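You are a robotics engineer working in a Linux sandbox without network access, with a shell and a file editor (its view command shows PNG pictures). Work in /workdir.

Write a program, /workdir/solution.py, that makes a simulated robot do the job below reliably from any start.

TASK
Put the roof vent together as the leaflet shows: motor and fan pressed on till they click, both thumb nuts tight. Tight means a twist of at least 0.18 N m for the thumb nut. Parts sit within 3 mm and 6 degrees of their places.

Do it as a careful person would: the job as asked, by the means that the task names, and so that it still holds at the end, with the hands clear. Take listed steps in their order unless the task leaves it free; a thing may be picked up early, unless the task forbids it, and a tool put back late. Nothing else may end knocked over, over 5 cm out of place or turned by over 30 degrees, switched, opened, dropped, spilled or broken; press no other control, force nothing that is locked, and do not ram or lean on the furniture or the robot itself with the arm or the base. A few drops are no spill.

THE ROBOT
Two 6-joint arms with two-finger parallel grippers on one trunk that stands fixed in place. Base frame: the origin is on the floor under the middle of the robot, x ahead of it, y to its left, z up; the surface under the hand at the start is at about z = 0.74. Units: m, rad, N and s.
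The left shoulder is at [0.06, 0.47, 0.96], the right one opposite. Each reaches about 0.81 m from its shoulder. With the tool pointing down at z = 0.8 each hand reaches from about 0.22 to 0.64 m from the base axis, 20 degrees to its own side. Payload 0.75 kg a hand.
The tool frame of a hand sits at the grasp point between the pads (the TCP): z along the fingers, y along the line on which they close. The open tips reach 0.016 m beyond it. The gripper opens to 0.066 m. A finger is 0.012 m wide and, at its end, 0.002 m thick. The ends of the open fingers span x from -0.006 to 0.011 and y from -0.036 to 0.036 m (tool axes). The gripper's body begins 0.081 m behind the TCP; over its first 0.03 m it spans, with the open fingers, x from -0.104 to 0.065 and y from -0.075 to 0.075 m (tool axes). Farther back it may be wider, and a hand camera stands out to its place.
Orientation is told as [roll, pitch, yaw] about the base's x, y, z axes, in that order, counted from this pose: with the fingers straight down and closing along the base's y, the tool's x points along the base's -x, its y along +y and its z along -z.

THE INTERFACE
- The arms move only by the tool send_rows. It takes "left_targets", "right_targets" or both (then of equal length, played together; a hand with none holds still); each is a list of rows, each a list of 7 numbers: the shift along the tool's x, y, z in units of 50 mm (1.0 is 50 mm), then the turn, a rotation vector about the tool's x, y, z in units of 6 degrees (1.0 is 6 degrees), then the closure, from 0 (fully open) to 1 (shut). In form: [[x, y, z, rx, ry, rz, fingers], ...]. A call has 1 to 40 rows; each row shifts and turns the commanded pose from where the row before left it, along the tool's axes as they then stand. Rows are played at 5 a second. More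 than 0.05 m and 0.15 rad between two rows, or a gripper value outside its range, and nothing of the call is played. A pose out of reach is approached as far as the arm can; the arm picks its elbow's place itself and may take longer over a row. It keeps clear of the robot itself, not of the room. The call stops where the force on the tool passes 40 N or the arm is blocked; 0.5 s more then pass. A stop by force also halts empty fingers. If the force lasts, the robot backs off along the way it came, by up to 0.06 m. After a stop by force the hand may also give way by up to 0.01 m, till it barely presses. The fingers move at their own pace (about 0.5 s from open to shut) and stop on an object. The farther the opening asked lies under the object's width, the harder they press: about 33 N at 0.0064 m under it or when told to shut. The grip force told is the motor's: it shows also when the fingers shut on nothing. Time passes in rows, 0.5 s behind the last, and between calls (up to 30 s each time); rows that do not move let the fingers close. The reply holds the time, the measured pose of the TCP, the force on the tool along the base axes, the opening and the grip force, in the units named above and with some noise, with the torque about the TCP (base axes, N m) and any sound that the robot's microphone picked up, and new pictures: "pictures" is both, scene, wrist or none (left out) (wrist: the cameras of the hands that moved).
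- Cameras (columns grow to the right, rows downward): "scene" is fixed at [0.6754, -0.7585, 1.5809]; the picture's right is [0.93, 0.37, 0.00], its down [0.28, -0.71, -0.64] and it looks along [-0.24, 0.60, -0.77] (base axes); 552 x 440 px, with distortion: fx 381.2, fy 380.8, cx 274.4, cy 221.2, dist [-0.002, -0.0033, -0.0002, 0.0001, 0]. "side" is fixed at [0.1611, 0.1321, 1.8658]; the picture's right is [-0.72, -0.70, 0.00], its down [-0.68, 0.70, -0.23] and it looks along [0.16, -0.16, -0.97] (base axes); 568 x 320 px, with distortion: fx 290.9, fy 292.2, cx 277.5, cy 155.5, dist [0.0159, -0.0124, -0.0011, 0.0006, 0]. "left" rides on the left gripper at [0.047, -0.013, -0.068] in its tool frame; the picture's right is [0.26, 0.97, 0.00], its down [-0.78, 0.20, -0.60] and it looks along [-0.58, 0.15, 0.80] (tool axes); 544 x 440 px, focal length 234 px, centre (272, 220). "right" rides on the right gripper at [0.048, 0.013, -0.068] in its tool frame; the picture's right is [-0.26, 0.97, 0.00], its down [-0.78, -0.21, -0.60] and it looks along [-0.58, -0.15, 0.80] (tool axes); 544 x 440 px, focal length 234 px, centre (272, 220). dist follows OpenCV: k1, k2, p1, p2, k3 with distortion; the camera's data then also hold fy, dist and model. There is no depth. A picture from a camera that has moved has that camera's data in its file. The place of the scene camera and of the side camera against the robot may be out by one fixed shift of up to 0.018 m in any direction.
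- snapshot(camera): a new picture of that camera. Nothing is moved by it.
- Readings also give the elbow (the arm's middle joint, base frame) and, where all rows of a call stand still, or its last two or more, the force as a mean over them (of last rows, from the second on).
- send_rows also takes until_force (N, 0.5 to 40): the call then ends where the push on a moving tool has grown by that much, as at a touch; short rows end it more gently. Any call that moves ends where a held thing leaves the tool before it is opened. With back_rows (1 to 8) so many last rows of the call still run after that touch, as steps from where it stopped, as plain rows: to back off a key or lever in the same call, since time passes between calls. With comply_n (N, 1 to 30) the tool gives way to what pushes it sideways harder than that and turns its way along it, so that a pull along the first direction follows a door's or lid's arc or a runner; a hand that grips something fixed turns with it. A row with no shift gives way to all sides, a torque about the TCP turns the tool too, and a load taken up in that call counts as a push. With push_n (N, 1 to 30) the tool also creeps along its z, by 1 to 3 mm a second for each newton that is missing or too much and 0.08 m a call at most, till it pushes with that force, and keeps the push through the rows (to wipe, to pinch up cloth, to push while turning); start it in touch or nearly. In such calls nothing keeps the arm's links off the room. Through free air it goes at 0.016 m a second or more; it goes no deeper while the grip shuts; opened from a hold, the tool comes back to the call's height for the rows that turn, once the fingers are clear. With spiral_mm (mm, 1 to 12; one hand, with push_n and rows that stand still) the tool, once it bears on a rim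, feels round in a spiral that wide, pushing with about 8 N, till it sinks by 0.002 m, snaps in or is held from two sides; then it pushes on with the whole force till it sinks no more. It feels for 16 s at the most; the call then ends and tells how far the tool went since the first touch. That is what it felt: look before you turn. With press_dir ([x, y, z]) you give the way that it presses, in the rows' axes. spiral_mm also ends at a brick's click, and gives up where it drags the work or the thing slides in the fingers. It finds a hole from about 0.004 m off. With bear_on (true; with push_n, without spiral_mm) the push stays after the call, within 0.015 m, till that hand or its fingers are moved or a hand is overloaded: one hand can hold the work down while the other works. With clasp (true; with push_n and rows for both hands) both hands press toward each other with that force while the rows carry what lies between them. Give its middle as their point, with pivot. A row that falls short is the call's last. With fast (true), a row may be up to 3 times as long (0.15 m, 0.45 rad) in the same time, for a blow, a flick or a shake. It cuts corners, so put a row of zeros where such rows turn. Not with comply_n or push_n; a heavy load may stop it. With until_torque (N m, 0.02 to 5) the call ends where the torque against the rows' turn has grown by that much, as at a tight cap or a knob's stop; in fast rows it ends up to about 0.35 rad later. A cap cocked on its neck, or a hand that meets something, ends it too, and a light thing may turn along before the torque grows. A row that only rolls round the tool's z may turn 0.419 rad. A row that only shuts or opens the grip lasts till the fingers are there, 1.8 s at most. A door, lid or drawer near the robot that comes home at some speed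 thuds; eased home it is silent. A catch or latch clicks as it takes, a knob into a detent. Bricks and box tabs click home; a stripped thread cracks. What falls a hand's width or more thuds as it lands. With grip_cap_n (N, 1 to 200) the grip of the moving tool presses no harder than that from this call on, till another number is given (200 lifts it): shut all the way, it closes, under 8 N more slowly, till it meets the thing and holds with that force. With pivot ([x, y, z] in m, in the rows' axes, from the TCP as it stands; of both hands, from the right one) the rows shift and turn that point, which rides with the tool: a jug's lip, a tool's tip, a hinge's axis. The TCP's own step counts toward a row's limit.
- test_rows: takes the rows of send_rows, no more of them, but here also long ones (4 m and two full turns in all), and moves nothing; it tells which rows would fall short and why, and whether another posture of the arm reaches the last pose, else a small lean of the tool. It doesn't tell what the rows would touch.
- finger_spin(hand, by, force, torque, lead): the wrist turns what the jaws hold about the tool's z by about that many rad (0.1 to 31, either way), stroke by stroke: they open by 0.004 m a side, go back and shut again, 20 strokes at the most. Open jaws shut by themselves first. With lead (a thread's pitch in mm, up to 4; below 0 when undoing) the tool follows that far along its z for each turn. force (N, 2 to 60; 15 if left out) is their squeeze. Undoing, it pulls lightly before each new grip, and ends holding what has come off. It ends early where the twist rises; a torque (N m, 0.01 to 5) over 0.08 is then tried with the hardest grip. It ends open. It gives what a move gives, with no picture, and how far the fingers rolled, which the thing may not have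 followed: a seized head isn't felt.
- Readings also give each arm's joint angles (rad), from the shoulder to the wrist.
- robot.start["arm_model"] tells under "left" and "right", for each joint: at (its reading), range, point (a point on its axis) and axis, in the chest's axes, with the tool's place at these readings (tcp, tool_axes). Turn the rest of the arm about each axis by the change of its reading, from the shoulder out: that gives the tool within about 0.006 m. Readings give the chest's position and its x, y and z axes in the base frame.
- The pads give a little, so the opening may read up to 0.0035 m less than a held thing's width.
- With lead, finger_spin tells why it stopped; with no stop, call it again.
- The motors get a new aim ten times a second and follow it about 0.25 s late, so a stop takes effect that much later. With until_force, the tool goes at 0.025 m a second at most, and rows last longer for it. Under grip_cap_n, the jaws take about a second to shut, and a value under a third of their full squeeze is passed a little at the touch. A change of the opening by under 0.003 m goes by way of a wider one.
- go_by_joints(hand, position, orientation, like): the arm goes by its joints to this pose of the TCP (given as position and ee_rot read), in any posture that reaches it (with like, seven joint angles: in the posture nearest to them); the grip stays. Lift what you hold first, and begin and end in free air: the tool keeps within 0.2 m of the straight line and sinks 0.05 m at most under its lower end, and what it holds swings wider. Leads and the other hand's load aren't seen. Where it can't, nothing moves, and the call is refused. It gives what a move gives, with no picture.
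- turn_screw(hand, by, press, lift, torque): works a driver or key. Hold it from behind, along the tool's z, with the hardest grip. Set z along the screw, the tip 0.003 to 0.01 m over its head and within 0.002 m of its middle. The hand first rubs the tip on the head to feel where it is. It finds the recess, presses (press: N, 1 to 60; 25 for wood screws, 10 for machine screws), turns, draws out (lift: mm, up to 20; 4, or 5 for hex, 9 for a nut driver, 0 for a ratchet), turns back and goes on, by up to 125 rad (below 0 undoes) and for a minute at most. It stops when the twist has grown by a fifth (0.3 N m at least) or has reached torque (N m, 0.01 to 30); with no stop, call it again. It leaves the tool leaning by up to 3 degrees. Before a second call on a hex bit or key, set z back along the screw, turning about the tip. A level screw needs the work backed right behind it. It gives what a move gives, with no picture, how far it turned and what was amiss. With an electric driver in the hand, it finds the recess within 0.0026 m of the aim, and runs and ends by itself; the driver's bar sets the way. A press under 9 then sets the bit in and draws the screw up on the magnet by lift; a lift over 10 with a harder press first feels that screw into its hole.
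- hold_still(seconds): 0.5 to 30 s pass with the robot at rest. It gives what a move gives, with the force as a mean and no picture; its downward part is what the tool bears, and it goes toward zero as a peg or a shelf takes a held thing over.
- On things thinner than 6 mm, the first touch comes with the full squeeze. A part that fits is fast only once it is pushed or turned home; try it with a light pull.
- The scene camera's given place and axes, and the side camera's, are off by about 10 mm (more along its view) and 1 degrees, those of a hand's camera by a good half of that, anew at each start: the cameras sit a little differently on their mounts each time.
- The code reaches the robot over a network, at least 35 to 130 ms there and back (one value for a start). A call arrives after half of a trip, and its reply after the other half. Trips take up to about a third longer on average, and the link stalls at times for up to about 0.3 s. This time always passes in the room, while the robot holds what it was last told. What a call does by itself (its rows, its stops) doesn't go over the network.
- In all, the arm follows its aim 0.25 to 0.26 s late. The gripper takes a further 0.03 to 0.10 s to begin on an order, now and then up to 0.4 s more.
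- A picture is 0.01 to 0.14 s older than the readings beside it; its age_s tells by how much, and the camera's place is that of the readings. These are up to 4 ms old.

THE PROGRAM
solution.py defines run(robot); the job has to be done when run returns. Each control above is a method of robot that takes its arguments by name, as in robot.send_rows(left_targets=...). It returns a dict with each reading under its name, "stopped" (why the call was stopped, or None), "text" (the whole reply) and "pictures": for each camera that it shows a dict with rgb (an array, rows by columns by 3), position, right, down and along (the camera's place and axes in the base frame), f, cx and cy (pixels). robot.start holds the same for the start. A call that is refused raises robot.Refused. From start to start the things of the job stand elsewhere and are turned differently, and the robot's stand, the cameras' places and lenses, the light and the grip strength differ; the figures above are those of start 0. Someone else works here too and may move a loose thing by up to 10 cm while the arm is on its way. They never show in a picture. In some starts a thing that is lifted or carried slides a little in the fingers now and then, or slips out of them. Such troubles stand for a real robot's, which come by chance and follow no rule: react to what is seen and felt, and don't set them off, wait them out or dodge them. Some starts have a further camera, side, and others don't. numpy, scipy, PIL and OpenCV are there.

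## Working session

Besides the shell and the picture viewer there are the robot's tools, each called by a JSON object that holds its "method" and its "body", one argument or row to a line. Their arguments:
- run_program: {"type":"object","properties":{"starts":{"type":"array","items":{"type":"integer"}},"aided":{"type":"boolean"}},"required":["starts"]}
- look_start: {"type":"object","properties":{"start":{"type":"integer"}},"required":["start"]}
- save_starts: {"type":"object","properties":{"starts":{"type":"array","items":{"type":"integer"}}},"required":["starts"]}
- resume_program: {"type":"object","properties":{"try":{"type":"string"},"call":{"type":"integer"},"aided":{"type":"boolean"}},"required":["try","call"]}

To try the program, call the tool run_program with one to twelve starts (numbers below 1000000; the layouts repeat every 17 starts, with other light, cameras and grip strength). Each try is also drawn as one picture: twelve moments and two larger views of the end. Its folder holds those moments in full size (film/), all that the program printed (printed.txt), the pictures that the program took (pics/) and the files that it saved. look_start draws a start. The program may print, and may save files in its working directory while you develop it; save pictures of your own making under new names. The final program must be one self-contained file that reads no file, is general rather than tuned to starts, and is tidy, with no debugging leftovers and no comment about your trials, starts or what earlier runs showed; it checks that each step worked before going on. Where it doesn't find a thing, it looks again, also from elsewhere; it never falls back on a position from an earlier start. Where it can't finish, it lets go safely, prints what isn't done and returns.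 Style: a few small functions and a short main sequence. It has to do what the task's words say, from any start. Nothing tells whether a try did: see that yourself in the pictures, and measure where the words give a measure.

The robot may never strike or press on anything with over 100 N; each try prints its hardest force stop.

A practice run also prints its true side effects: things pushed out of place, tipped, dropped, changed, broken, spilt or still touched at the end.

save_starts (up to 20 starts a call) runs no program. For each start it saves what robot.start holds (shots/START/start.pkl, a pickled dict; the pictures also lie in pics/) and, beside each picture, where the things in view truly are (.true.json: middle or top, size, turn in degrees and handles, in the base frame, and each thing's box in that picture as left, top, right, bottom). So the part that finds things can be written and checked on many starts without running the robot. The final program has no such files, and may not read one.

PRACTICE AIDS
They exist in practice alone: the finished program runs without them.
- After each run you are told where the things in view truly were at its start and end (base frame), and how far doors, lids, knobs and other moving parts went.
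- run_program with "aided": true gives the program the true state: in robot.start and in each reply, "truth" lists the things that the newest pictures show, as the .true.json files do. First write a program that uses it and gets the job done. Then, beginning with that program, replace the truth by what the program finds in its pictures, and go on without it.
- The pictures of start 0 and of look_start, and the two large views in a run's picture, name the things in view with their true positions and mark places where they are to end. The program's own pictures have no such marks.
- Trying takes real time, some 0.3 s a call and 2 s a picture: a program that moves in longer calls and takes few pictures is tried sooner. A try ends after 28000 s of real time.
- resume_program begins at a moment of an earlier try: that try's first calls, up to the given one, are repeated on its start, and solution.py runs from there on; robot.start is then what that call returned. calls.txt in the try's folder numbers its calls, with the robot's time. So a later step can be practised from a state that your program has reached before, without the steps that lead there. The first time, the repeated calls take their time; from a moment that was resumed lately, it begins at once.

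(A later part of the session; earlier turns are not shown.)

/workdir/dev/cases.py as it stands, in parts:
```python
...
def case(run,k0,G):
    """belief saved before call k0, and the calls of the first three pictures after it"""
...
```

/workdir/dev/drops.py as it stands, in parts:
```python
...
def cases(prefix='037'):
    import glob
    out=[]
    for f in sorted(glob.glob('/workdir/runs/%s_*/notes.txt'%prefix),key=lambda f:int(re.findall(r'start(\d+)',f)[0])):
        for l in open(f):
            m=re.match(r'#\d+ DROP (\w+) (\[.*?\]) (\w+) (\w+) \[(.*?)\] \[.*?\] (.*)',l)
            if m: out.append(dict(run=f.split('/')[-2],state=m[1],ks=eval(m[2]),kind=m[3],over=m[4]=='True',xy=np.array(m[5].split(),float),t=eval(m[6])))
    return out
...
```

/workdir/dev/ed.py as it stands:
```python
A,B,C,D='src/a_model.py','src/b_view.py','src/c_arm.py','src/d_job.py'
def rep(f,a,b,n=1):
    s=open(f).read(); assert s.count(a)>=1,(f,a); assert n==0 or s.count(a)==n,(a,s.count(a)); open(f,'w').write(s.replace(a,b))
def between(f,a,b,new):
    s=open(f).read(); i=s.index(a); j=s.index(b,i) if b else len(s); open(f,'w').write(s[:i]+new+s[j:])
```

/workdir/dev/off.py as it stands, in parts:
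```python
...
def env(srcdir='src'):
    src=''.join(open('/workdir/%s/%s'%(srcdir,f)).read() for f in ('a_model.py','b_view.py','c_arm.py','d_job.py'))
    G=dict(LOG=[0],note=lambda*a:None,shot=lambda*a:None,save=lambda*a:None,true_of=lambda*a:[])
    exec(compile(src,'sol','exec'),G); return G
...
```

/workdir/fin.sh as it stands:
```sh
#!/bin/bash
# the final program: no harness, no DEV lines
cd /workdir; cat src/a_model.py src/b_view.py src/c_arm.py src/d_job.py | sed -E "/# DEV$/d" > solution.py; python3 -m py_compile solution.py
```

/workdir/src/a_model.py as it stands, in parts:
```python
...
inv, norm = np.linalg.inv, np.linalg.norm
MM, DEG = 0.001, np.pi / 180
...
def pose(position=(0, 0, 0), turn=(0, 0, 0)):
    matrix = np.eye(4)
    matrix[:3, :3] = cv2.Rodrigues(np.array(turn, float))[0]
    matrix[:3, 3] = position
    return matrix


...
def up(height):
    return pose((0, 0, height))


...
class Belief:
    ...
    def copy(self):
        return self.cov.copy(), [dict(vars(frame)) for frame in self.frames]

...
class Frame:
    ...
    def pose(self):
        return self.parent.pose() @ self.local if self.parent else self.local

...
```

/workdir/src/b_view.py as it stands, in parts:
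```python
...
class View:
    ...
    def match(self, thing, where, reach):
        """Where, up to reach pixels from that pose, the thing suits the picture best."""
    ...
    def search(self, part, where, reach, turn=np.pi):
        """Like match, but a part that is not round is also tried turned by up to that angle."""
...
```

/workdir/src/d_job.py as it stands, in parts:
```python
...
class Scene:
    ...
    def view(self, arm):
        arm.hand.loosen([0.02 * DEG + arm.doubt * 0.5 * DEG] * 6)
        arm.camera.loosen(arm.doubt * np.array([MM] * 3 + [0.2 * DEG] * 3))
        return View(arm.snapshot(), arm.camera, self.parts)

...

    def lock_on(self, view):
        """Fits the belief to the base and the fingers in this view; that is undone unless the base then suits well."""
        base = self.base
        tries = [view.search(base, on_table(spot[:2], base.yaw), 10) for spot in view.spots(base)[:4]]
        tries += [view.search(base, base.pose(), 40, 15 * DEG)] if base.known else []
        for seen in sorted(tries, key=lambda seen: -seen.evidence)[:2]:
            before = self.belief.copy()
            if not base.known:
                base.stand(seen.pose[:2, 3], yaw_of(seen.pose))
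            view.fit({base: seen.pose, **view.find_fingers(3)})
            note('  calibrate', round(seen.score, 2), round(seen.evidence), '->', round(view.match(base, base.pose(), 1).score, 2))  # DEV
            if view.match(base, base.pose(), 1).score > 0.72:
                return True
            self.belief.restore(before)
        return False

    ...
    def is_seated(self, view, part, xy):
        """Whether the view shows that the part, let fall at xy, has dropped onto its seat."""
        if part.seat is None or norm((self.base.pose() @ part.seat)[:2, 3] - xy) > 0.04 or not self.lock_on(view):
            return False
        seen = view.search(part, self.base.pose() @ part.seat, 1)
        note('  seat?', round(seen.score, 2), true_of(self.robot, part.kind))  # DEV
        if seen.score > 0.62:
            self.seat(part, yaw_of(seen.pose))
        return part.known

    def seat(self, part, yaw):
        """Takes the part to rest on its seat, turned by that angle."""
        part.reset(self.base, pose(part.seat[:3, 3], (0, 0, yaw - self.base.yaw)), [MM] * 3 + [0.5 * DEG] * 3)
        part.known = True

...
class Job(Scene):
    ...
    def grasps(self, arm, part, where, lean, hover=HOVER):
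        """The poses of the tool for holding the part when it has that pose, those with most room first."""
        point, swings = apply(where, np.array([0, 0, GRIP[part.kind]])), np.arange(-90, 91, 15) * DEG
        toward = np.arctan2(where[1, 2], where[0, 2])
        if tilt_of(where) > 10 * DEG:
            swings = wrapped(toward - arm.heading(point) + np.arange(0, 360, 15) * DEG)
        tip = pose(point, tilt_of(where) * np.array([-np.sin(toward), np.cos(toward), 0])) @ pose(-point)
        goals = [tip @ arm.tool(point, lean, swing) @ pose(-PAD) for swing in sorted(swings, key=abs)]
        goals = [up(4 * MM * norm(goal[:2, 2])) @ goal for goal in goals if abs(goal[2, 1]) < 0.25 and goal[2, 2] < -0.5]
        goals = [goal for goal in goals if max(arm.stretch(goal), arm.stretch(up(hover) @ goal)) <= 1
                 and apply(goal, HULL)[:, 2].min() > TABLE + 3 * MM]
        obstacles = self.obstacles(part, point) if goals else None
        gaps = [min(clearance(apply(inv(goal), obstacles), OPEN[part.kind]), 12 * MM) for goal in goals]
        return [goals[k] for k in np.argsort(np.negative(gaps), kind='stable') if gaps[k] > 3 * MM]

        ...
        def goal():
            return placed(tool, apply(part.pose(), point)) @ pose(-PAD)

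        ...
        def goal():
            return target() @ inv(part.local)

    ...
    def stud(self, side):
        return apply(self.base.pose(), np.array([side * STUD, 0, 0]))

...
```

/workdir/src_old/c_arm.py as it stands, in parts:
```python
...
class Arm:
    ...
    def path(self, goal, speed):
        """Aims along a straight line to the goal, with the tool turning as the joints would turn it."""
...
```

```bash
cd /workdir; python3 - <<'E'
import sys; sys.path.insert(0,'dev')
from ed import *
rep(D,"def lock_on(self, view):","def lock_on(self, view, least=0.72):")
rep(D,"if view.match(base, base.pose(), 1).score > 0.72:","if view.match(base, base.pose(), 1).score > least:")
rep(D,"""        if part.seat is None or norm((self.base.pose() @ part.seat)[:2, 3] - xy) > 0.04 or not self.lock_on(view):
            return False
""","""        near = part.seat is not None and norm((self.base.pose() @ part.seat)[:2, 3] - xy) < 0.04
        if not near or not self.lock_on(view, 0.55):
            return False
""")
rep(D,"        if seen.score > 0.62:\n            self.seat(","        if seen.score > 0.65:\n            self.seat(")
rep(D,"""        goals = [up(4 * MM * norm(goal[:2, 2])) @ goal for goal in goals if abs(goal[2, 1]) < 0.25 and goal[2, 2] < -0.5]
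""","""        goals = [up(4 * MM * norm(goal[:2, 2])) @ goal for goal in goals
                 if abs(goal[2, 1]) < 0.25 and goal[2, 2] < -0.5]
""")
E
cat dev/cases.py; cat dev/sum.sh; cat dev/moved.py | head -30; ls runs/039_start115 runs/039_start115/pics | head -30
```

```text
import sys,re,glob,pickle,numpy as np,cv2; sys.path.insert(0,'/workdir/dev'); import off,drops
def case(run,k0,G):
    """belief saved before call k0, and the calls of the first three pictures after it"""
    lines=[l for l in open('/workdir/runs/%s/notes.txt'%run) if l[0]=='#']
    st=[l.split()[2] for l in lines if 'SAVED' in l and int(l.split()[0][1:])<k0][-1]
    L,job,view=off.load(run,G); s=pickle.load(open('/workdir/runs/%s/state_%s.pkl'%(run,st),'rb')); fr=job.belief.frames; job.belief.cov=s['cov']
    for f,d in zip(fr,s['frames']):
        vars(f).update({k:v for k,v in d.items() if k!='own'}); f.parent=None if d['parent'] is None else fr[d['parent']]; f.fitted=[fr[i] for i in d['fitted']]
    for a,d in zip(job.arms,s['arms']): vars(a).update(d)
    ks=[k for k in range(k0+1,len(L)) if L[k][2].get('pictures')]
    return L,job,view,ks
def crop(v,p,size=140,z=2,over=None):
    im=np.uint8(255*np.clip(v.rgb*1.2/255,0,1)[...,::-1]**.8).copy(); u0,v0=np.clip(v.project(p[None])[0].astype(int)-size//2,0,[544-size,440-size])
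    im=cv2.resize(im[v0:v0+size,u0:u0+size],None,fx=z,fy=z,interpolation=cv2.INTER_CUBIC)
    if over is not None:
        for a,b in (over+.5-[u0,v0])*z-.5: cv2.circle(im,(int(a),int(b)),1,(0,0,255),-1)
    return im
#!/bin/bash
# sum.sh RUN : key lines
grep -E 'SHIFT|DRAG|FIT|TROUBLE|depth|stroke|heard|found' runs/$1/notes.txt | sed -E 's/, / /g; s/\[\(//g; s/\)\]//g; s/send_rows //' | cut -c1-${2:-150}
"""list jumps of things between successive truths that are not near a hand's grip"""
import sys,pickle,numpy as np
for run in sys.argv[1:]:
    L=pickle.load(open('runs/%s/log.pkl'%run,'rb')); tr=[int(l.split()[0][1:]) for l in open('runs/%s/notes.txt'%run) if 'TROUBLE' in l]
    for k in tr:
        line=next(l for l in open('runs/%s/notes.txt'%run) if l.startswith('#%d TROUBLE'%k)); kind=line.split(' the ')[1].split()[0] if 'is not where' in line else line.split()[3]
        seq=[]
        for j in range(max(0,k-40),min(k+3,len(L))):
            t=str([([round(c*1e3) for c in x['centre']],round(x['yaw']),x['tilt']) for x in L[j][2].get('truth') or [] if x['name'].endswith(kind)]).replace(',','').replace('[','').replace(']','')
            if t and (not seq or seq[-1][1]!=t): seq.append((j,t))
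        print(run[4:],k,line.split('TROUBLE')[1].strip()[:45],'|',*['%d:%s'%s for s in seq[-4:]])
runs/039_start115:
calls.txt
film
film.png
log.pkl
notes.txt
o057_check_motor.jpg
o059_check_motor.jpg
o066_check_motor.jpg
o071_check_motor.jpg
o075_check_motor.jpg
o080_check_motor.jpg
o091_check_motor.jpg
o099_check_motor.jpg
o1000_check_base.jpg
o1003_check_spacer.jpg
o1005_check_spacer.jpg
o1011_check_spacer.jpg
o1017_check_spacer.jpg
o1020_check_spacer.jpg
o1023_check_spacer.jpg
o1028_check_spacer.jpg
o102_check_motor.jpg
o1047_check_spacer.jpg
o1049_check_spacer.jpg
o1072_check_spacer.jpg
o1075_check_spacer.jpg
o119_check_spacer.jpg
o121_check_spacer.jpg
o127_check_spacer.jpg
```

```bash
cd /workdir; cat dev/off.py; ./fin.sh; awk 'length>120' solution.py | wc -l; wc -l solution.py; python3 -m pyflakes solution.py 2>&1 | head
```

```text
"""offline access to logged pictures with the current src"""
import sys,pickle,os
def env(srcdir='src'):
    src=''.join(open('/workdir/%s/%s'%(srcdir,f)).read() for f in ('a_model.py','b_view.py','c_arm.py','d_job.py'))
    G=dict(LOG=[0],note=lambda*a:None,shot=lambda*a:None,save=lambda*a:None,true_of=lambda*a:[])
    exec(compile(src,'sol','exec'),G); return G
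def load(run,G):
    import cv2
    L=pickle.load(open('/workdir/runs/%s/log.pkl'%run,'rb'))
    def dec(r): r=dict(r); r['pictures']={k:dict(p,rgb=cv2.imdecode(p['rgb'],1)) for k,p in r.get('pictures',{}).items()}; return r
    class R: start=dec(L[0][2]); Refused=OSError
    job=G['Job'](R())
    def view(k):
        r=dec(L[k][2]); side=list(r['pictures'])[0]; arm=job.arms[side=='right']; arm.note(r); arm.snapshot=lambda:r['pictures'][side]; return arm,job.view(arm)
    return L,job,view
0
1384 solution.py
python3.13: No module named pyflakes
```

```bash
cd /workdir; cat > /tmp/seat.py <<'E'
import sys; sys.path.insert(0,'/workdir/dev')
import off,cases,numpy as np,pickle
G=off.env()
for run,k0,kind in (('039_start115',1055,'spacer'),('039_start113',4112,'spacer'),('039_start104',590,'spacer'),('039_start15',565,'spacer'),('039_start119',1200,'spacer')):
    L,job,view,ks=cases.case(run,k0,G)
    for side in (-1,1):
        out=[]
        for k in ks[:3]:
            c=job.belief.copy()
            arm,v=view(k)
            part=[p for p in job.parts if p.kind==kind and p not in job.base.fitted][0]; part.known=False
            ok=job.lock_on(v,0.55)
            seat=G['pose']((side*G['STUD'],0,G['SEAT'][kind]))
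            out.append((ok,round(v.search(part,job.base.pose()@seat,1).score,2)))
        print(run,side,job.stud(side).round(3),out,[ (t['centre']) for t in L[ks[0]][2]['truth'] if t['name'].endswith(kind)], [p.kind for p in job.base.fitted])
E
python3 /tmp/seat.py
```

```text
039_start115 -1 [ 0.311 -0.065  0.74 ] [(True, np.float64(0.69)), (True, np.float64(0.75)), (True, 0)] [[0.317, -0.063, 0.81], [0.363, 0.095, 0.81]] ['screen', 'motor', 'spacer']
039_start115 1 [0.356 0.093 0.74 ] [(True, np.float64(0.69)), (True, np.float64(0.71)), (True, np.float64(0.67))] [[0.317, -0.063, 0.81], [0.363, 0.095, 0.81]] ['screen', 'motor', 'spacer']
039_start113 -1 [ 0.279 -0.051  0.74 ] [(True, np.float64(0.7)), (True, np.float64(0.7)), (True, np.float64(0.71))] [[0.287, -0.045, 0.81], [0.375, 0.093, 0.81]] ['screen', 'spacer']
039_start113 1 [0.369 0.086 0.74 ] [(True, np.float64(0.51)), (True, 0), (True, 0)] [[0.287, -0.045, 0.81], [0.375, 0.093, 0.81]] ['screen', 'spacer']
039_start104 -1 [ 0.354 -0.086  0.74 ] [(True, np.float64(0.49)), (True, np.float64(0.53)), (True, np.float64(0.7))] [[0.635, -0.077, 0.76], [0.354, -0.095, 0.912]] ['screen', 'motor', 'fan']
039_start104 1 [0.329 0.076 0.74 ] [(True, 0), (True, 0), (True, 0)] [[0.635, -0.077, 0.76], [0.354, -0.095, 0.912]] ['screen', 'motor', 'fan']
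039_start15 -1 [ 0.391 -0.07   0.74 ] [(True, 0), (True, np.float64(0.28)), (True, 0)] [[0.354, 0.2, 0.75], [0.293, -0.215, 0.76]] ['screen', 'motor', 'fan']
039_start15 1 [0.37  0.092 0.74 ] [(True, np.float64(0.44)), (True, np.float64(0.52)), (True, np.float64(0.49))] [[0.354, 0.2, 0.75], [0.293, -0.215, 0.76]] ['screen', 'motor', 'fan']
039_start119 -1 [ 0.359 -0.086  0.74 ] [(True, np.float64(0.48)), (True, np.float64(0.46)), (True, np.float64(0.5))] [[0.335, 0.071, 0.81], [0.322, -0.153, 0.75]] ['screen', 'motor', 'fan', 'spacer']
039_start119 1 [0.34  0.076 0.74 ] [(True, 0), (True, np.float64(0.68)), (True, np.float64(0.71))] [[0.335, 0.071, 0.81], [0.322, -0.153, 0.75]] ['screen', 'motor', 'fan', 'spacer']
```

```bash
cd /workdir; ./fin.sh; rm -rf src_040; cp -r src src_040; cp solution.py final_040.py; grep -n "DEV\|note(\|shot(view\|save(" solution.py
```

```text
601:        self.note(robot.start)
608:    def note(self, reply):
669:            self.note(self.robot.send_rows(**{self.side + '_targets': self.rows(batch)}, **options))
741:            self.note(self.robot.go_by_joints(hand=self.side, position=aim[:3, 3].tolist(), orientation=turn,
```

{"method": "run_program", "body": {
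  "starts": [216,217,218,219,220,221,222,223,224,225,226,227]
}}

```text
start 216: the program ran to its end; ended at 2280 s after 1790 calls; force stops 0; side effects: none; picture: runs/040_start216/film.png
truly, at the start (base frame, m): vent base middle [0.517, 0.182, 0.794], turned -177.0 degrees; fly screen middle [0.611, 0.392, 0.749], turned -90.0 degrees; vent dome middle [0.537, -0.091, 0.765], turned -167.0 degrees; spacer middle [0.376, 0.106, 0.76], turned -18.0 degrees; spacer middle [0.358, -0.268, 0.76], turned -129.0 degrees; fan motor middle [0.489, 0.365, 0.76], turned -39.0 degrees; fan middle [0.369, 0.368, 0.753], turned -93.0 degrees; thumb nut middle [0.312, 0.044, 0.747], turned -90.0 degrees; thumb nut middle [0.326, -0.027, 0.747], turned -94.0 degrees
truly, at the end (base frame, m): vent base middle [0.331, -0.009, 0.794], turned 112.0 degrees; fly screen middle [0.332, -0.009, 0.758], turned -90.0 degrees; vent dome middle [0.331, -0.008, 0.845], turned -68.0 degrees; spacer middle [0.3, 0.067, 0.81], turned 10.0 degrees; spacer middle [0.362, -0.085, 0.81], turned -58.0 degrees; fan motor middle [0.331, -0.009, 0.788], turned -136.0 degrees; fan middle [0.33, -0.01, 0.81], turned -143.0 degrees; thumb nut middle [0.3, 0.067, 0.842], turned -107.0 degrees; thumb nut middle [0.362, -0.085, 0.842], turned -41.0 degrees
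Trouble with the nut: the nut is not where it was
The vent is put together.

start 217: the program ran to its end; ended at 1908 s after 1623 calls; force stops 0; side effects: none; picture: runs/040_start217/film.png
truly, at the start (base frame, m): vent base middle [0.528, -0.044, 0.794], turned -176.0 degrees; fly screen middle [0.552, 0.225, 0.749], turned -89.0 degrees; vent dome middle [0.553, -0.355, 0.765], turned 135.0 degrees; spacer middle [0.279, -0.114, 0.76], turned -105.0 degrees; spacer middle [0.383, 0.08, 0.76], turned 27.0 degrees; fan motor middle [0.304, 0.125, 0.76], turned 53.0 degrees; fan middle [0.366, 0.292, 0.753], turned 59.0 degrees; thumb nut middle [0.299, -0.252, 0.747], turned -123.0 degrees; thumb nut middle [0.382, 0.025, 0.747], turned -91.0 degrees
truly, at the end (base frame, m): vent base middle [0.368, -0.017, 0.794], turned -126.0 degrees; fly screen middle [0.368, -0.017, 0.758], turned -123.0 degrees; vent dome middle [0.369, -0.017, 0.845], turned -126.0 degrees; spacer middle [0.319, -0.083, 0.81], turned -66.0 degrees; spacer middle [0.416, 0.049, 0.81], turned -50.0 degrees; fan motor middle [0.368, -0.017, 0.788], turned 51.0 degrees; fan middle [0.369, -0.016, 0.81], turned 33.0 degrees; thumb nut middle [0.32, -0.084, 0.842], turned -136.0 degrees; thumb nut middle [0.416, 0.049, 0.842], turned -112.0 degrees
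The vent is put together.

start 218: the program ran to its end; ended at 2071 s after 1764 calls; force stops 0; side effects: none; picture: runs/040_start218/film.png
truly, at the start (base frame, m): vent base middle [0.474, 0.048, 0.794], turned -93.0 degrees; fly screen middle [0.484, 0.297, 0.749], turned -110.0 degrees; vent dome middle [0.465, -0.242, 0.765], turned -80.0 degrees; spacer middle [0.405, 0.196, 0.76], turned -86.0 degrees; spacer middle [0.316, -0.26, 0.76], turned 153.0 degrees; fan motor middle [0.291, -0.101, 0.76], turned 55.0 degrees; fan middle [0.361, 0.457, 0.753], turned 22.0 degrees; thumb nut middle [0.225, 0.1, 0.747], turned 134.0 degrees; thumb nut middle [0.333, -0.01, 0.747], turned 80.0 degrees
truly, at the end (base frame, m): vent base middle [0.373, -0.006, 0.794], turned -94.0 degrees; fly screen middle [0.373, -0.006, 0.758], turned -117.0 degrees; vent dome middle [0.373, -0.006, 0.845], turned -94.0 degrees; spacer middle [0.379, 0.075, 0.81], turned -131.0 degrees; spacer middle [0.367, -0.088, 0.81], turned -178.0 degrees; fan motor middle [0.373, -0.006, 0.788], turned -22.0 degrees; fan middle [0.374, -0.007, 0.81], turned -36.0 degrees; thumb nut middle [0.367, -0.088, 0.842], turned 22.0 degrees; thumb nut middle [0.379, 0.075, 0.842], turned 166.0 degrees
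Trouble with the dome: the dome would not go on
The vent is put together.

start 219: the program ran to its end; ended at 1669 s after 1333 calls; force stops 0; side effects: none; picture: runs/040_start219/film.png
truly, at the start (base frame, m): vent base middle [0.438, -0.012, 0.794], turned 79.0 degrees; fly screen middle [0.564, 0.31, 0.749], turned 163.0 degrees; vent dome middle [0.465, -0.31, 0.765], turned -177.0 degrees; spacer middle [0.437, 0.141, 0.76], turned -160.0 degrees; spacer middle [0.286, -0.067, 0.76], turned -109.0 degrees; fan motor middle [0.376, 0.18, 0.76], turned 35.0 degrees; fan middle [0.326, 0.343, 0.753], turned -165.0 degrees; thumb nut middle [0.274, -0.13, 0.747], turned -147.0 degrees; thumb nut middle [0.315, -0.347, 0.747], turned 131.0 degrees
truly, at the end (base frame, m): vent base middle [0.34, 0.009, 0.794], turned 72.0 degrees; fly screen middle [0.34, 0.009, 0.758], turned 73.0 degrees; vent dome middle [0.34, 0.01, 0.845], turned -108.0 degrees; spacer middle [0.364, 0.088, 0.81], turned 157.0 degrees; fan motor middle [0.34, 0.009, 0.788], turned -14.0 degrees; fan middle [0.338, 0.01, 0.81], turned 157.0 degrees; thumb nut middle [0.365, 0.087, 0.842], turned 170.0 degrees; thumb nut middle [0.315, -0.069, 0.842], turned 130.0 degrees
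The vent is put together.

start 220: the program ran to its end; ended at 1805 s after 1488 calls; force stops 0; side effects: none; picture: runs/040_start220/film.png
truly, at the start (base frame, m): vent base middle [0.518, -0.03, 0.794], turned -94.0 degrees; fly screen middle [0.52, 0.2, 0.749], turned -46.0 degrees; vent dome middle [0.661, -0.312, 0.765], turned 154.0 degrees; spacer middle [0.365, -0.032, 0.76], turned -107.0 degrees; spacer middle [0.346, -0.229, 0.76], turned -173.0 degrees; fan motor middle [0.322, 0.015, 0.76], turned 174.0 degrees; fan middle [0.552, 0.426, 0.753], turned -154.0 degrees; thumb nut middle [0.366, -0.122, 0.747], turned 157.0 degrees; thumb nut middle [0.401, -0.182, 0.747], turned -79.0 degrees
truly, at the end (base frame, m): vent base middle [0.389, 0.011, 0.794], turned -81.0 degrees; fly screen middle [0.389, 0.011, 0.758], turned -32.0 degrees; vent dome middle [0.389, 0.011, 0.845], turned 98.0 degrees; spacer middle [0.401, -0.07, 0.81], turned -54.0 degrees; spacer middle [0.377, 0.092, 0.81], turned -109.0 degrees; fan motor middle [0.389, 0.011, 0.788], turned 160.0 degrees; fan middle [0.387, 0.012, 0.81], turned 151.0 degrees; thumb nut middle [0.377, 0.092, 0.842], turned -117.0 degrees; thumb nut middle [0.401, -0.07, 0.842], turned -54.0 degrees
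Trouble with the nut: the nut is not where it was
The vent is put together.

start 221: the program ran to its end; ended at 2406 s after 1471 calls; force stops 1, the hardest at 51 N; side effects: rv spacer1 on the floor; picture: runs/040_start221/film.png
truly, at the start (base frame, m): vent base middle [0.505, 0.007, 0.794], turned -100.0 degrees; fly screen middle [0.498, 0.261, 0.749], turned 87.0 degrees; vent dome middle [0.492, -0.404, 0.765], turned -122.0 degrees; spacer middle [0.354, -0.146, 0.76], turned -21.0 degrees; spacer middle [0.302, -0.414, 0.76], turned -37.0 degrees; fan motor middle [0.372, 0.171, 0.76], turned -45.0 degrees; fan middle [0.343, 0.301, 0.753], turned 92.0 degrees; thumb nut middle [0.313, 0.023, 0.747], turned -31.0 degrees; thumb nut middle [0.299, -0.16, 0.747], turned 30.0 degrees
truly, at the end (base frame, m): vent base middle [0.677, 0.162, 0.794], turned 88.0 degrees; fly screen middle [0.677, 0.162, 0.758], turned -143.0 degrees; vent dome middle [0.478, 0.114, 0.765], turned -116.0 degrees; spacer middle [0.909, -0.021, 0.753], turned -90.0 degrees; spacer middle [0.056, 0.604, 0.01], turned -75.0 degrees; fan motor middle [0.677, 0.162, 0.788], turned -161.0 degrees; fan middle [0.677, 0.16, 0.81], turned -110.0 degrees; thumb nut middle [0.675, 0.08, 0.842], turned -145.0 degrees; thumb nut middle [0.281, -0.582, 0.747], turned 135.0 degrees
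Trouble with the nut: stopped in row 18 (right hand): the force on the tool passed its limit at 51 N (the readings are from after the stop); the commanded pose is now the measured one
Trouble with the nut: the base is not where it was
Trouble with the nut: the base is not where it was
Trouble with the nut: the base is not where it was
Trouble with the nut: the base is not where it was
Trouble with the nut: stopped in row 1 (right hand): the held thing left the tool; the commanded pose is now the measured one
Stopped: stopped in row 1 (right hand): the held thing left the tool; the commanded pose is now the measured one
Not done: tighten a nut

start 222: the program ran to its end; ended at 1927 s after 1495 calls; force stops 0; side effects: none; picture: runs/040_start222/film.png
truly, at the start (base frame, m): vent base middle [0.535, -0.027, 0.794], turned -95.0 degrees; fly screen middle [0.44, 0.182, 0.749], turned -76.0 degrees; vent dome middle [0.665, -0.328, 0.765], turned -177.0 degrees; spacer middle [0.367, 0.083, 0.76], turned 94.0 degrees; spacer middle [0.388, -0.025, 0.76], turned 114.0 degrees; fan motor middle [0.305, -0.019, 0.76], turned 104.0 degrees; fan middle [0.584, 0.406, 0.753], turned -134.0 degrees; thumb nut middle [0.44, -0.219, 0.747], turned 55.0 degrees; thumb nut middle [0.373, -0.461, 0.747], turned -139.0 degrees
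truly, at the end (base frame, m): vent base middle [0.371, -0.001, 0.794], turned -88.0 degrees; fly screen middle [0.371, -0.001, 0.758], turned -164.0 degrees; vent dome middle [0.371, 0.0, 0.845], turned -88.0 degrees; fan motor middle [0.371, -0.001, 0.788], turned 100.0 degrees; fan middle [0.369, 0.0, 0.81], turned 166.0 degrees; thumb nut middle [0.369, 0.081, 0.842], turned 48.0 degrees; thumb nut middle [0.373, -0.083, 0.842], turned -124.0 degrees
Trouble with the motor: the motor is not where it was
Trouble with the motor: stopped in row 6 (right hand): the held thing left the tool; the commanded pose is now the measured one
The vent is put together.

start 223: the program ran to its end; ended at 2031 s after 1779 calls; force stops 0; side effects: none; picture: runs/040_start223/film.png
truly, at the start (base frame, m): vent base middle [0.474, 0.087, 0.794], turned 84.0 degrees; fly screen middle [0.496, 0.324, 0.749], turned -87.0 degrees; vent dome middle [0.544, -0.27, 0.765], turned 6.0 degrees; spacer middle [0.635, -0.077, 0.76], turned 35.0 degrees; spacer middle [0.34, -0.252, 0.76], turned -79.0 degrees; fan motor middle [0.273, 0.093, 0.76], turned -155.0 degrees; fan middle [0.345, 0.409, 0.753], turned -160.0 degrees; thumb nut middle [0.508, -0.069, 0.747], turned 5.0 degrees; thumb nut middle [0.343, -0.089, 0.747], turned 164.0 degrees
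truly, at the end (base frame, m): vent base middle [0.344, -0.002, 0.794], turned 89.0 degrees; fly screen middle [0.344, -0.003, 0.758], turned -97.0 degrees; vent dome middle [0.344, -0.001, 0.845], turned 90.0 degrees; spacer middle [0.345, 0.08, 0.81], turned -3.0 degrees; spacer middle [0.343, -0.084, 0.81], turned -42.0 degrees; fan motor middle [0.344, -0.002, 0.788], turned -116.0 degrees; fan middle [0.342, -0.001, 0.81], turned 146.0 degrees; thumb nut middle [0.345, 0.08, 0.842], turned -57.0 degrees; thumb nut middle [0.343, -0.084, 0.842], turned -141.0 degrees
Trouble with the screen: the screen is not where it was
Trouble with the nut: the nut would not go on
The vent is put together.

start 224: the program ran to its end; ended at 1745 s after 1357 calls; force stops 0; side effects: none; picture: runs/040_start224/film.png
truly, at the start (base frame, m): vent base middle [0.452, -0.05, 0.794], turned -89.0 degrees; fly screen middle [0.529, 0.163, 0.749], turned -9.0 degrees; vent dome middle [0.526, -0.394, 0.765], turned -170.0 degrees; spacer middle [0.319, -0.26, 0.76], turned -171.0 degrees; spacer middle [0.301, 0.022, 0.76], turned 159.0 degrees; fan motor middle [0.342, 0.152, 0.76], turned 167.0 degrees; fan middle [0.357, 0.299, 0.753], turned -111.0 degrees; thumb nut middle [0.298, -0.128, 0.747], turned -164.0 degrees; thumb nut middle [0.55, -0.198, 0.747], turned -124.0 degrees
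truly, at the end (base frame, m): vent base middle [0.361, 0.016, 0.794], turned -95.0 degrees; fly screen middle [0.361, 0.015, 0.758], turned 10.0 degrees; vent dome middle [0.361, 0.015, 0.845], turned -95.0 degrees; spacer middle [0.354, -0.066, 0.81], turned -129.0 degrees; spacer middle [0.367, 0.098, 0.81], turned 136.0 degrees; fan motor middle [0.361, 0.016, 0.788], turned -174.0 degrees; fan middle [0.359, 0.015, 0.81], turned -141.0 degrees; thumb nut middle [0.367, 0.097, 0.842], turned 174.0 degrees; thumb nut middle [0.354, -0.066, 0.842], turned -131.0 degrees
The vent is put together.

start 225: the program ran to its end; ended at 1930 s after 1566 calls; force stops 0; side effects: none; picture: runs/040_start225/film.png
truly, at the start (base frame, m): vent base middle [0.522, 0.021, 0.794], turned -100.0 degrees; fly screen middle [0.602, 0.275, 0.749], turned -89.0 degrees; vent dome middle [0.681, -0.276, 0.765], turned 119.0 degrees; spacer middle [0.296, 0.023, 0.76], turned 12.0 degrees; spacer middle [0.333, -0.313, 0.76], turned 131.0 degrees; fan motor middle [0.406, 0.359, 0.76], turned 27.0 degrees; fan middle [0.596, 0.424, 0.753], turned 104.0 degrees; thumb nut middle [0.371, -0.027, 0.747], turned -44.0 degrees; thumb nut middle [0.341, -0.211, 0.747], turned 66.0 degrees
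truly, at the end (base frame, m): vent base middle [0.37, 0.011, 0.794], turned -87.0 degrees; fly screen middle [0.371, 0.011, 0.758], turned -175.0 degrees; vent dome middle [0.371, 0.011, 0.845], turned 93.0 degrees; spacer middle [0.367, 0.093, 0.81], turned 62.0 degrees; spacer middle [0.374, -0.071, 0.81], turned 178.0 degrees; fan motor middle [0.37, 0.011, 0.788], turned 0.0 degrees; fan middle [0.371, 0.012, 0.81], turned 48.0 degrees; thumb nut middle [0.366, 0.093, 0.842], turned -6.0 degrees; thumb nut middle [0.374, -0.071, 0.842], turned 76.0 degrees
The vent is put together.

start 226: the program ran to its end; ended at 1984 s after 1653 calls; force stops 0; side effects: none; picture: runs/040_start226/film.png
truly, at the start (base frame, m): vent base middle [0.519, -0.019, 0.794], turned -165.0 degrees; fly screen middle [0.438, 0.193, 0.749], turned -88.0 degrees; vent dome middle [0.457, -0.359, 0.765], turned 1.0 degrees; spacer middle [0.296, 0.159, 0.76], turned 115.0 degrees; spacer middle [0.287, -0.288, 0.76], turned -175.0 degrees; fan motor middle [0.337, 0.033, 0.76], turned 142.0 degrees; fan middle [0.384, 0.355, 0.753], turned 59.0 degrees; thumb nut middle [0.356, -0.093, 0.747], turned -136.0 degrees; thumb nut middle [0.315, -0.146, 0.747], turned -150.0 degrees
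truly, at the end (base frame, m): vent base middle [0.362, 0.001, 0.794], turned -129.0 degrees; fly screen middle [0.362, 0.0, 0.758], turned -137.0 degrees; vent dome middle [0.362, 0.002, 0.845], turned 51.0 degrees; spacer middle [0.413, 0.064, 0.81], turned 126.0 degrees; spacer middle [0.309, -0.062, 0.81], turned -160.0 degrees; fan motor middle [0.362, 0.001, 0.788], turned 106.0 degrees; thumb nut middle [0.31, -0.063, 0.842], turned 139.0 degrees; thumb nut middle [0.413, 0.064, 0.842], turned 150.0 degrees
The vent is put together.

start 227: the program ran to its end; ended at 1898 s after 1618 calls; force stops 0; side effects: none; picture: runs/040_start227/film.png
truly, at the start (base frame, m): vent base middle [0.475, 0.1, 0.794], turned -90.0 degrees; fly screen middle [0.489, 0.329, 0.749], turned -62.0 degrees; vent dome middle [0.484, -0.282, 0.765], turned -175.0 degrees; spacer middle [0.541, -0.047, 0.76], turned 18.0 degrees; spacer middle [0.584, -0.063, 0.76], turned -126.0 degrees; fan motor middle [0.287, 0.388, 0.76], turned 124.0 degrees; fan middle [0.486, 0.519, 0.753], turned 36.0 degrees; thumb nut middle [0.298, 0.067, 0.747], turned -110.0 degrees; thumb nut middle [0.347, 0.082, 0.747], turned -179.0 degrees
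truly, at the end (base frame, m): vent base middle [0.383, 0.018, 0.794], turned -95.0 degrees; fly screen middle [0.383, 0.018, 0.758], turned -143.0 degrees; vent dome middle [0.383, 0.018, 0.845], turned -94.0 degrees; spacer middle [0.39, 0.1, 0.81], turned 75.0 degrees; spacer middle [0.377, -0.063, 0.81], turned -97.0 degrees; fan motor middle [0.383, 0.018, 0.788], turned 105.0 degrees; fan middle [0.385, 0.018, 0.81], turned -24.0 degrees; thumb nut middle [0.376, -0.063, 0.842], turned -162.0 degrees; thumb nut middle [0.39, 0.1, 0.842], turned -132.0 degrees
The vent is put together.
```

View /workdir/runs/040_start221/film.png

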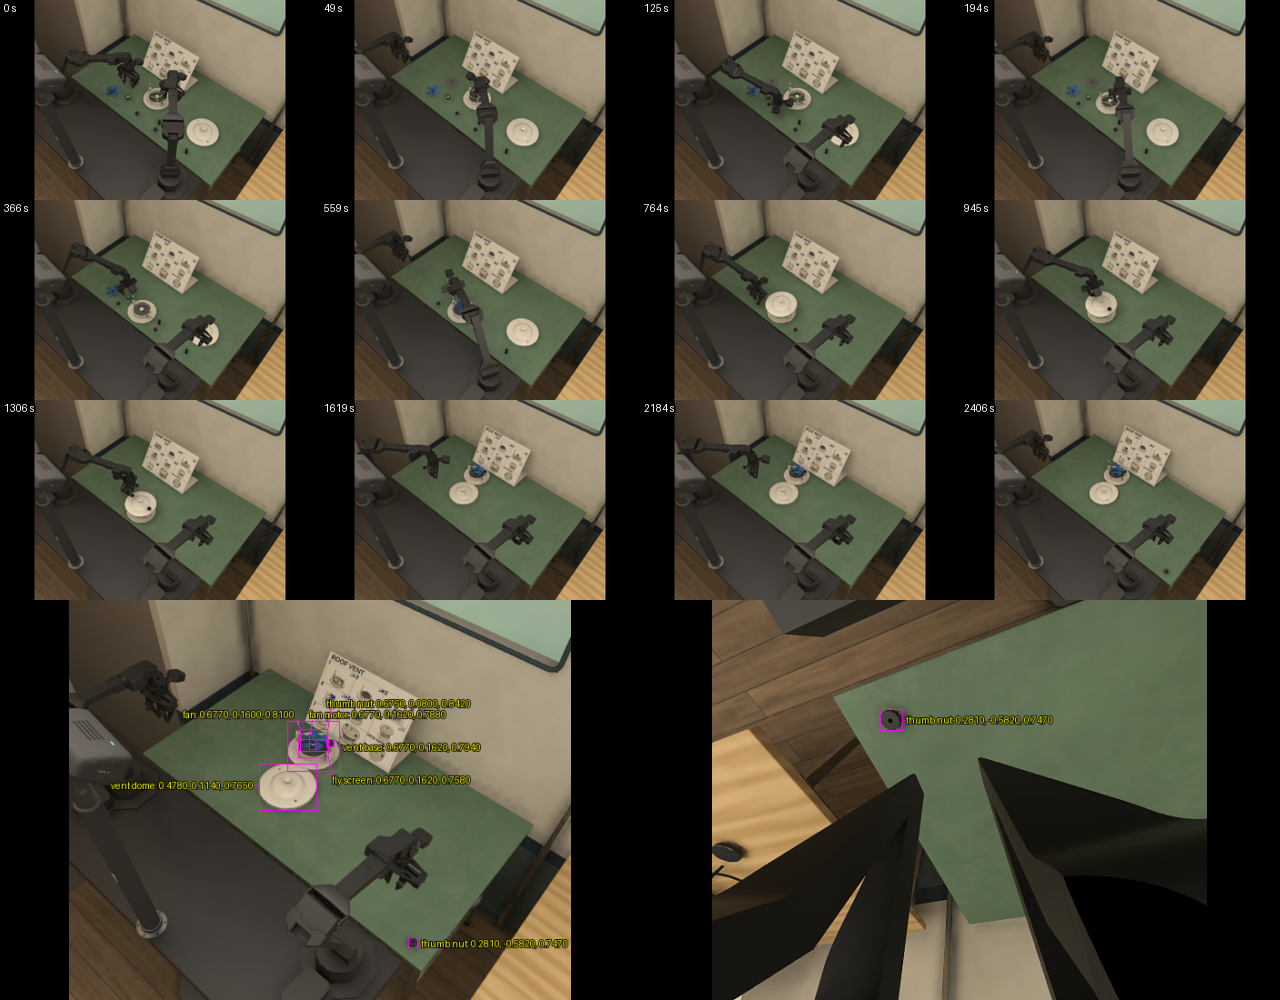

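```bash
cd /workdir; ls runs/040_start221 runs/040_start221/film; ls runs/040_start221/pics | wc -l; grep -n -i "stop\|force" runs/040_start221/calls.txt | head -20; head -5 runs/040_start221/calls.txt; cat dev/calls.py
```

```text
runs/040_start221:
calls.txt
film
film.png
pics
printed.txt
solution.py

runs/040_start221/film:
00_0s.png
01_49s.png
02_125s.png
03_194s.png
04_366s.png
05_559s.png
06_764s.png
07_945s.png
08_1306s.png
09_1619s.png
10_2184s.png
11_2406s.png
588
1 2.4 s go_by_joints
2 4.1 s go_by_joints
3 6.9 s send_rows
4 7.6 s send_rows
5 9.7 s send_rows
import sys,pickle,numpy as np
np.set_printoptions(suppress=True,linewidth=200)
run,a,b=sys.argv[1],int(sys.argv[2]),int(sys.argv[3]); names=sys.argv[4:]
L=pickle.load(open('runs/%s/log.pkl'%run,'rb'))
for k in range(a,b):
    n,kw,r=L[k]
    side='left' if 'left_targets' in kw or kw.get('hand')=='left' else 'right'
    rows=np.array(kw.get(side+'_targets',[[0]*7]))
    t=[([round(c*1e3) for c in x['centre']],round(x['yaw'])) for x in r.get('truth') or [] if any(x['name'].endswith(m) for m in names)]
    if n=='test_rows': continue
    print(k,side[0],len(rows),(rows[:,:3].sum(0)*50).round(1),(rows[:,3:6].sum(0)*6).round(0),round(rows[-1,6],2),'|',(np.array(r[side+'_position'])*1e3).round(1),(np.array(r[side+'_ee_rot'][:2])*57.3).round(1),'j6',round(r[side+'_joint angles'][6]*57.3),'w',round(r[side+'_grip_width']*1e3,1),r[side+'_force'],str(t).replace(',','') if t else '')
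```

```bash
cd /workdir; awk '$2>1290 && $2<1640' runs/040_start221/calls.txt | awk '{printf "%s:%s%s ", $1,$2,($4=="send_rows"?"":$4)} END {print ""}'; ls runs/040_start221/pics | tail -150 | tr '\n' ' '; cat runs/040_start221/printed.txt
```

```text
1121:1290.5 1122:1291.3 1123:1292.1 1124:1300.7 1125:1305.7 1126:1306.5 1127:1307.5 1128:1308.3 1129:1309.0 1130:1309.8 1131:1310.9 1132:1311.7 1133:1312.5 1134:1313.3 1135:1314.0 1136:1314.8 1137:1316.3 1138:1317.0 1139:1318.4 1140:1319.8 1141:1321.2 1142:1322.6 1143:1324.0 1144:1325.6 1145:1327.0 1146:1328.3 1147:1329.7 1148:1331.1 1149:1332.5 1150:1333.9 1151:1335.3 1152:1336.6 1153:1338.0 1154:1338.8 1155:1339.6 1156:1340.4 1157:1341.1 1158:1341.9 1159:1342.9 1160:1343.7 1161:1344.6 1162:1345.5 1163:1346.3 1164:1347.4 1165:1348.2 1166:1349.0 1167:1349.8 1168:1350.6 1169:1351.4 1170:1352.2 1171:1353.0 1172:1361.7 1173:1362.5 1174:1363.5 1175:1364.2 1176:1365.0 1177:1365.8 1178:1366.8 1179:1367.7 1180:1368.5 1181:1369.2 1182:1370.0 1183:1370.8 1184:1372.2 1185:1373.1 1186:1373.9 1187:1374.7 1188:1375.4 1189:1376.4 1190:1377.2 1191:1378.0 1192:1378.8 1193:1380.1 1194:1380.9 1195:1381.7 1196:1382.7 1197:1383.5 1198:1384.3 1199:1385.1 1200:1385.9 1201:1390.1 1202:1398.7 1203:1399.9 1204:1400.7 1205:1401.7 1206:1402.5 1207:1403.6 1208:1404.4 1209:1405.4 1210:1406.2 1211:1407.0 1212:1407.8 1213:1408.9 1214:1409.7 1215:1410.5 1216:1411.3 1217:1412.1 1218:1413.2 1219:1414.0 1220:1414.8 1221:1415.5 1222:1416.3 1223:1417.8 1224:1418.6 1225:1425.0 1226:1429.0 1227:1430.7 1228:1431.4 1229:1432.2 1230:1433.0 1231:1433.8 1232:1434.6 1233:1435.4 1234:1436.4 1235:1437.2go_by_joints 1236:1440.0 1237:1443.0 1238:1443.8 1239:1447.7 1240:1448.4 1241:1453.5 1242:1454.3 1243:1489.5 1244:1493.9 1245:1494.7 1246:1496.2 1247:1497.0 1248:1498.7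 1249:1499.5 1250:1501.6 1251:1502.3 1252:1504.2 1253:1505.0 1254:1506.3 1255:1507.1 1256:1510.0 1257:1512.6 1258:1513.4 1259:1514.9 1260:1515.7 1261:1517.4 1262:1518.2 1263:1520.2 1264:1521.0 1265:1522.7 1266:1523.5 1267:1524.9 1268:1525.7 1269:1529.2 1270:1529.9 1271:1533.7 1272:1534.5 1273:1540.5 1274:1541.3 1275:1574.2 1276:1575.0 1277:1578.8 1278:1579.6 1279:1585.6 1280:1586.4 1281:1619.1 1282:1619.9 1283:1623.7 1284:1624.5 1285:1629.6 1286:1630.4 
416_left.json 416_left.png 439_left.json 439_left.png 443_left.json 443_left.png 445_left.json 445_left.png 452_left.json 452_left.png 457_left.json 457_left.png 462_left.json 462_left.png 467_left.json 467_left.png 483_left.json 483_left.png 485_left.json 485_left.png 491_left.json 491_left.png 496_left.json 496_left.png 518_right.json 518_right.png 521_right.json 521_right.png 523_right.json 523_right.png 529_right.json 529_right.png 534_right.json 534_right.png 537_right.json 537_right.png 540_right.json 540_right.png 545_right.json 545_right.png 565_right.json 565_right.png 567_right.json 567_right.png 572_right.json 572_right.png 576_right.json 576_right.png 622_right.json 622_right.png 625_right.json 625_right.png 627_right.json 627_right.png 634_right.json 634_right.png 639_right.json 639_right.png 644_right.json 644_right.png 646_right.json 646_right.png 663_right.json 663_right.png 665_right.json 665_right.png 672_right.json 672_right.png 676_right.json 676_right.png 717_right.json 717_right.png 720_right.json 720_right.png 722_right.json 722_right.png 730_right.json 730_right.png 734_right.json 734_right.png 738_right.json 738_right.png 740_right.json 740_right.png 758_right.json 758_right.png 760_right.json 760_right.png 764_right.json 764_right.png 769_right.json 769_right.png 796_left.json 796_left.png 800_left.json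 800_left.png 802_left.json 802_left.png 809_left.json 809_left.png 815_left.json 815_left.png 818_left.json 818_left.png 821_left.json 821_left.png 823_left.json 823_left.png 844_left.json 844_left.png 846_left.json 846_left.png 855_left.json 855_left.png 859_left.json 859_left.png 883_right.json 883_right.png 887_right.json 887_right.png 889_right.json 889_right.png 897_right.json 897_right.png 901_right.json 901_right.png 906_right.json 906_right.png 908_right.json 908_right.png 927_right.json 927_right.png 929_right.json 929_right.png 937_right.json 937_right.png 941_right.json 941_right.png 962_left.json 962_left.png 964_left.json 964_left.png 971_left.json 971_left.png 975_left.json 975_left.png 978_left.json 978_left.png 981_left.json 981_left.png Trouble with the nut: stopped in row 18 (right hand): the force on the tool passed its limit at 51 N (the readings are from after the stop); the commanded pose is now the measured one
Trouble with the nut: the base is not where it was
Trouble with the nut: the base is not where it was
Trouble with the nut: the base is not where it was
Trouble with the nut: the base is not where it was
Trouble with the nut: stopped in row 1 (right hand): the held thing left the tool; the commanded pose is now the measured one
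Stopped: stopped in row 1 (right hand): the held thing left the tool; the commanded pose is now the measured one
Not done: tighten a nut
```

```bash
cd /workdir; ls runs/040_start221/pics | grep png | sort -n | awk -F_ '$1>1150 && $1<1300' | tr '\n' ' '; python3 - <<'E'
import cv2,glob,numpy as np,re
fs=sorted(glob.glob('runs/040_start221/pics/*.png'),key=lambda f:int(re.findall(r'/(\d+)_',f)[-1]))
fs=[f for f in fs if 1170<int(re.findall(r'pics/(\d+)_',f)[-1])<1245][-12:]
ims=[]
for f in fs:
    im=cv2.imread(f); im=np.uint8(255*(im/255.)**.7); im=cv2.resize(im,(408,330)); cv2.putText(im,f.split('/')[-1],(5,20),0,.6,(0,255,255),2); ims.append(im)
while len(ims)%4: ims.append(ims[0]*0)
cv2.imwrite('view/a.jpg',np.vstack([np.hstack(ims[i:i+4]) for i in range(0,len(ims),4)]))
E
```

```text
1157_left.png 1189_left.png 1194_left.png 1200_left.png 1237_left.png 1241_left.png 1247_left.png 1269_right.png 1271_right.png 1277_right.png 1282_right.png 1287_right.png 
```

View /workdir/view/a.jpg

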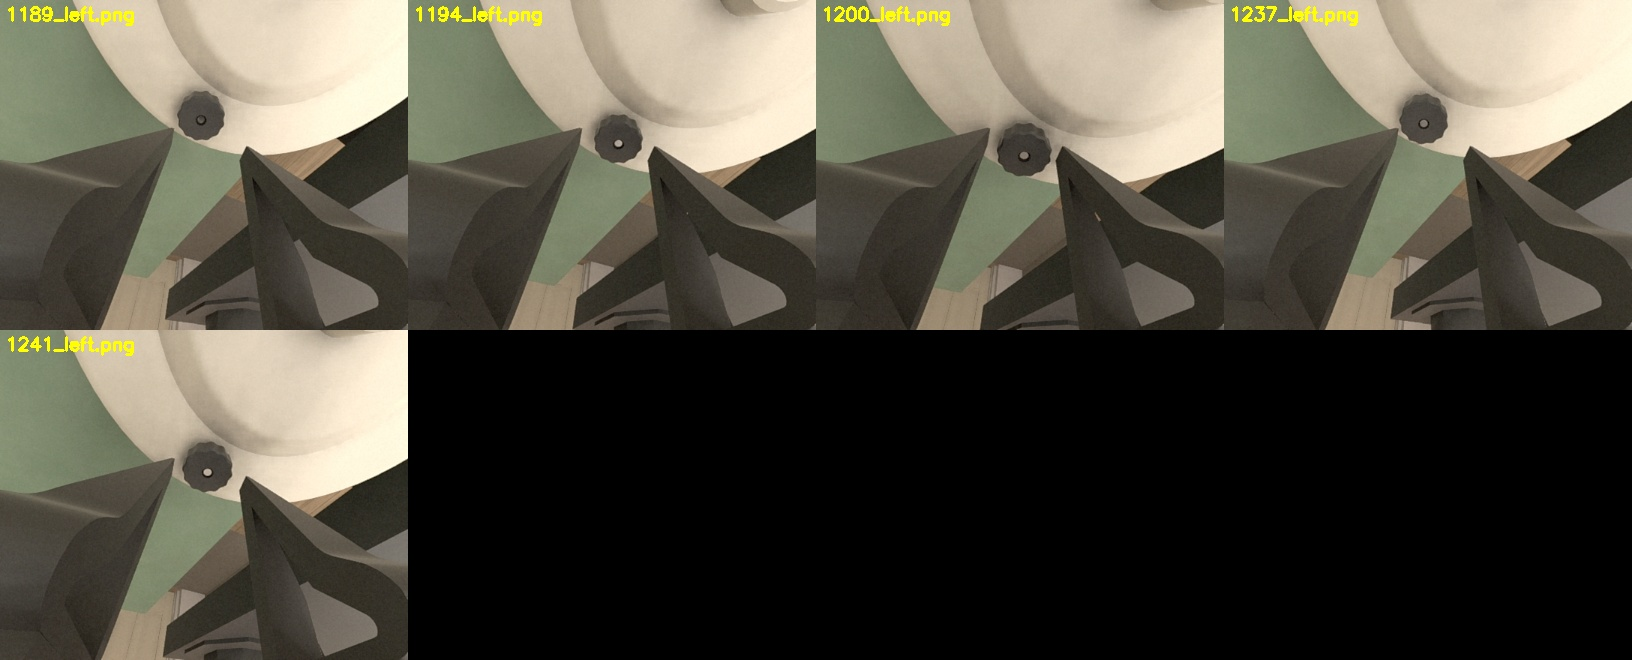

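```bash
cd /workdir; cat > dev/sheet.py <<'E'
import cv2,glob,numpy as np,re,sys
run,a,b=sys.argv[1],int(sys.argv[2]),int(sys.argv[3]); step=int(sys.argv[4]) if len(sys.argv)>4 else 1
num=lambda f:int(re.findall(r'pics/(\d+)_',f)[-1])
fs=[f for f in sorted(glob.glob('runs/%s/pics/*.png'%run),key=num) if a<=num(f)<=b][::step][:16]
ims=[]
for f in fs:
    im=cv2.imread(f); im=np.uint8(255*(im/255.)**.7); im=cv2.resize(im,(340,275)); cv2.putText(im,f.split('/')[-1],(5,20),0,.6,(0,255,255),2); ims.append(im)
while len(ims)%4: ims.append(ims[0]*0)
cv2.imwrite('view/a.jpg',np.vstack([np.hstack(ims[i:i+4]) for i in range(0,len(ims),4)]))
E
ls runs/040_start221/pics | grep png | sort -n | awk -F_ '$1>1240' | tr '\n' ' '; python3 dev/sheet.py 040_start221 1247 1400
```

```text
1241_left.png 1247_left.png 1269_right.png 1271_right.png 1277_right.png 1282_right.png 1287_right.png 1303_left.png 1305_left.png 1308_left.png 1311_right.png 1313_right.png 1315_right.png 1317_right.png 1319_right.png 1321_right.png 1324_left.png 1326_left.png 1328_left.png 1330_left.png 1332_left.png 1335_left.png 1337_left.png 1339_left.png 1341_left.png 1343_left.png 1345_left.png 1347_left.png 1350_left.png 1352_left.png 1354_left.png 1356_left.png 1358_left.png 1360_left.png 1364_right.png 1366_right.png 1368_right.png 1370_right.png 1372_right.png 1374_right.png 1377_left.png 1379_left.png 1381_left.png 1383_left.png 1385_left.png 1387_left.png 1389_left.png 1391_left.png 1393_left.png 1395_left.png 1397_left.png 1400_left.png 1402_left.png 1404_left.png 1406_left.png 1408_left.png 1410_left.png 1412_left.png 1416_right.png 1418_right.png 1420_right.png 1422_right.png 1424_right.png 1426_right.png 1429_left.png 1431_left.png 1433_left.png 1435_left.png 1437_left.png 1439_left.png 1441_left.png 1443_left.png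 1445_left.png 1447_left.png 1449_left.png 1451_left.png 1454_left.png 1456_left.png 1458_left.png 1461_right.png 1463_right.png 1465_right.png 1467_right.png 1469_right.png 1471_right.png 1474_left.png 1476_left.png 1478_left.png 1480_left.png 1482_left.png 1484_left.png 1486_left.png 1488_left.png 1490_left.png 1493_left.png 1495_left.png 1497_left.png 1499_left.png 1501_left.png 1503_left.png 1506_right.png 1508_right.png 1510_right.png 1512_right.png 1514_right.png 1516_right.png 1519_left.png 1521_left.png 1524_left.png 1526_left.png 1528_left.png 1530_left.png 1532_left.png 1534_left.png 1536_left.png 1538_left.png 1540_left.png 1542_left.png 
```

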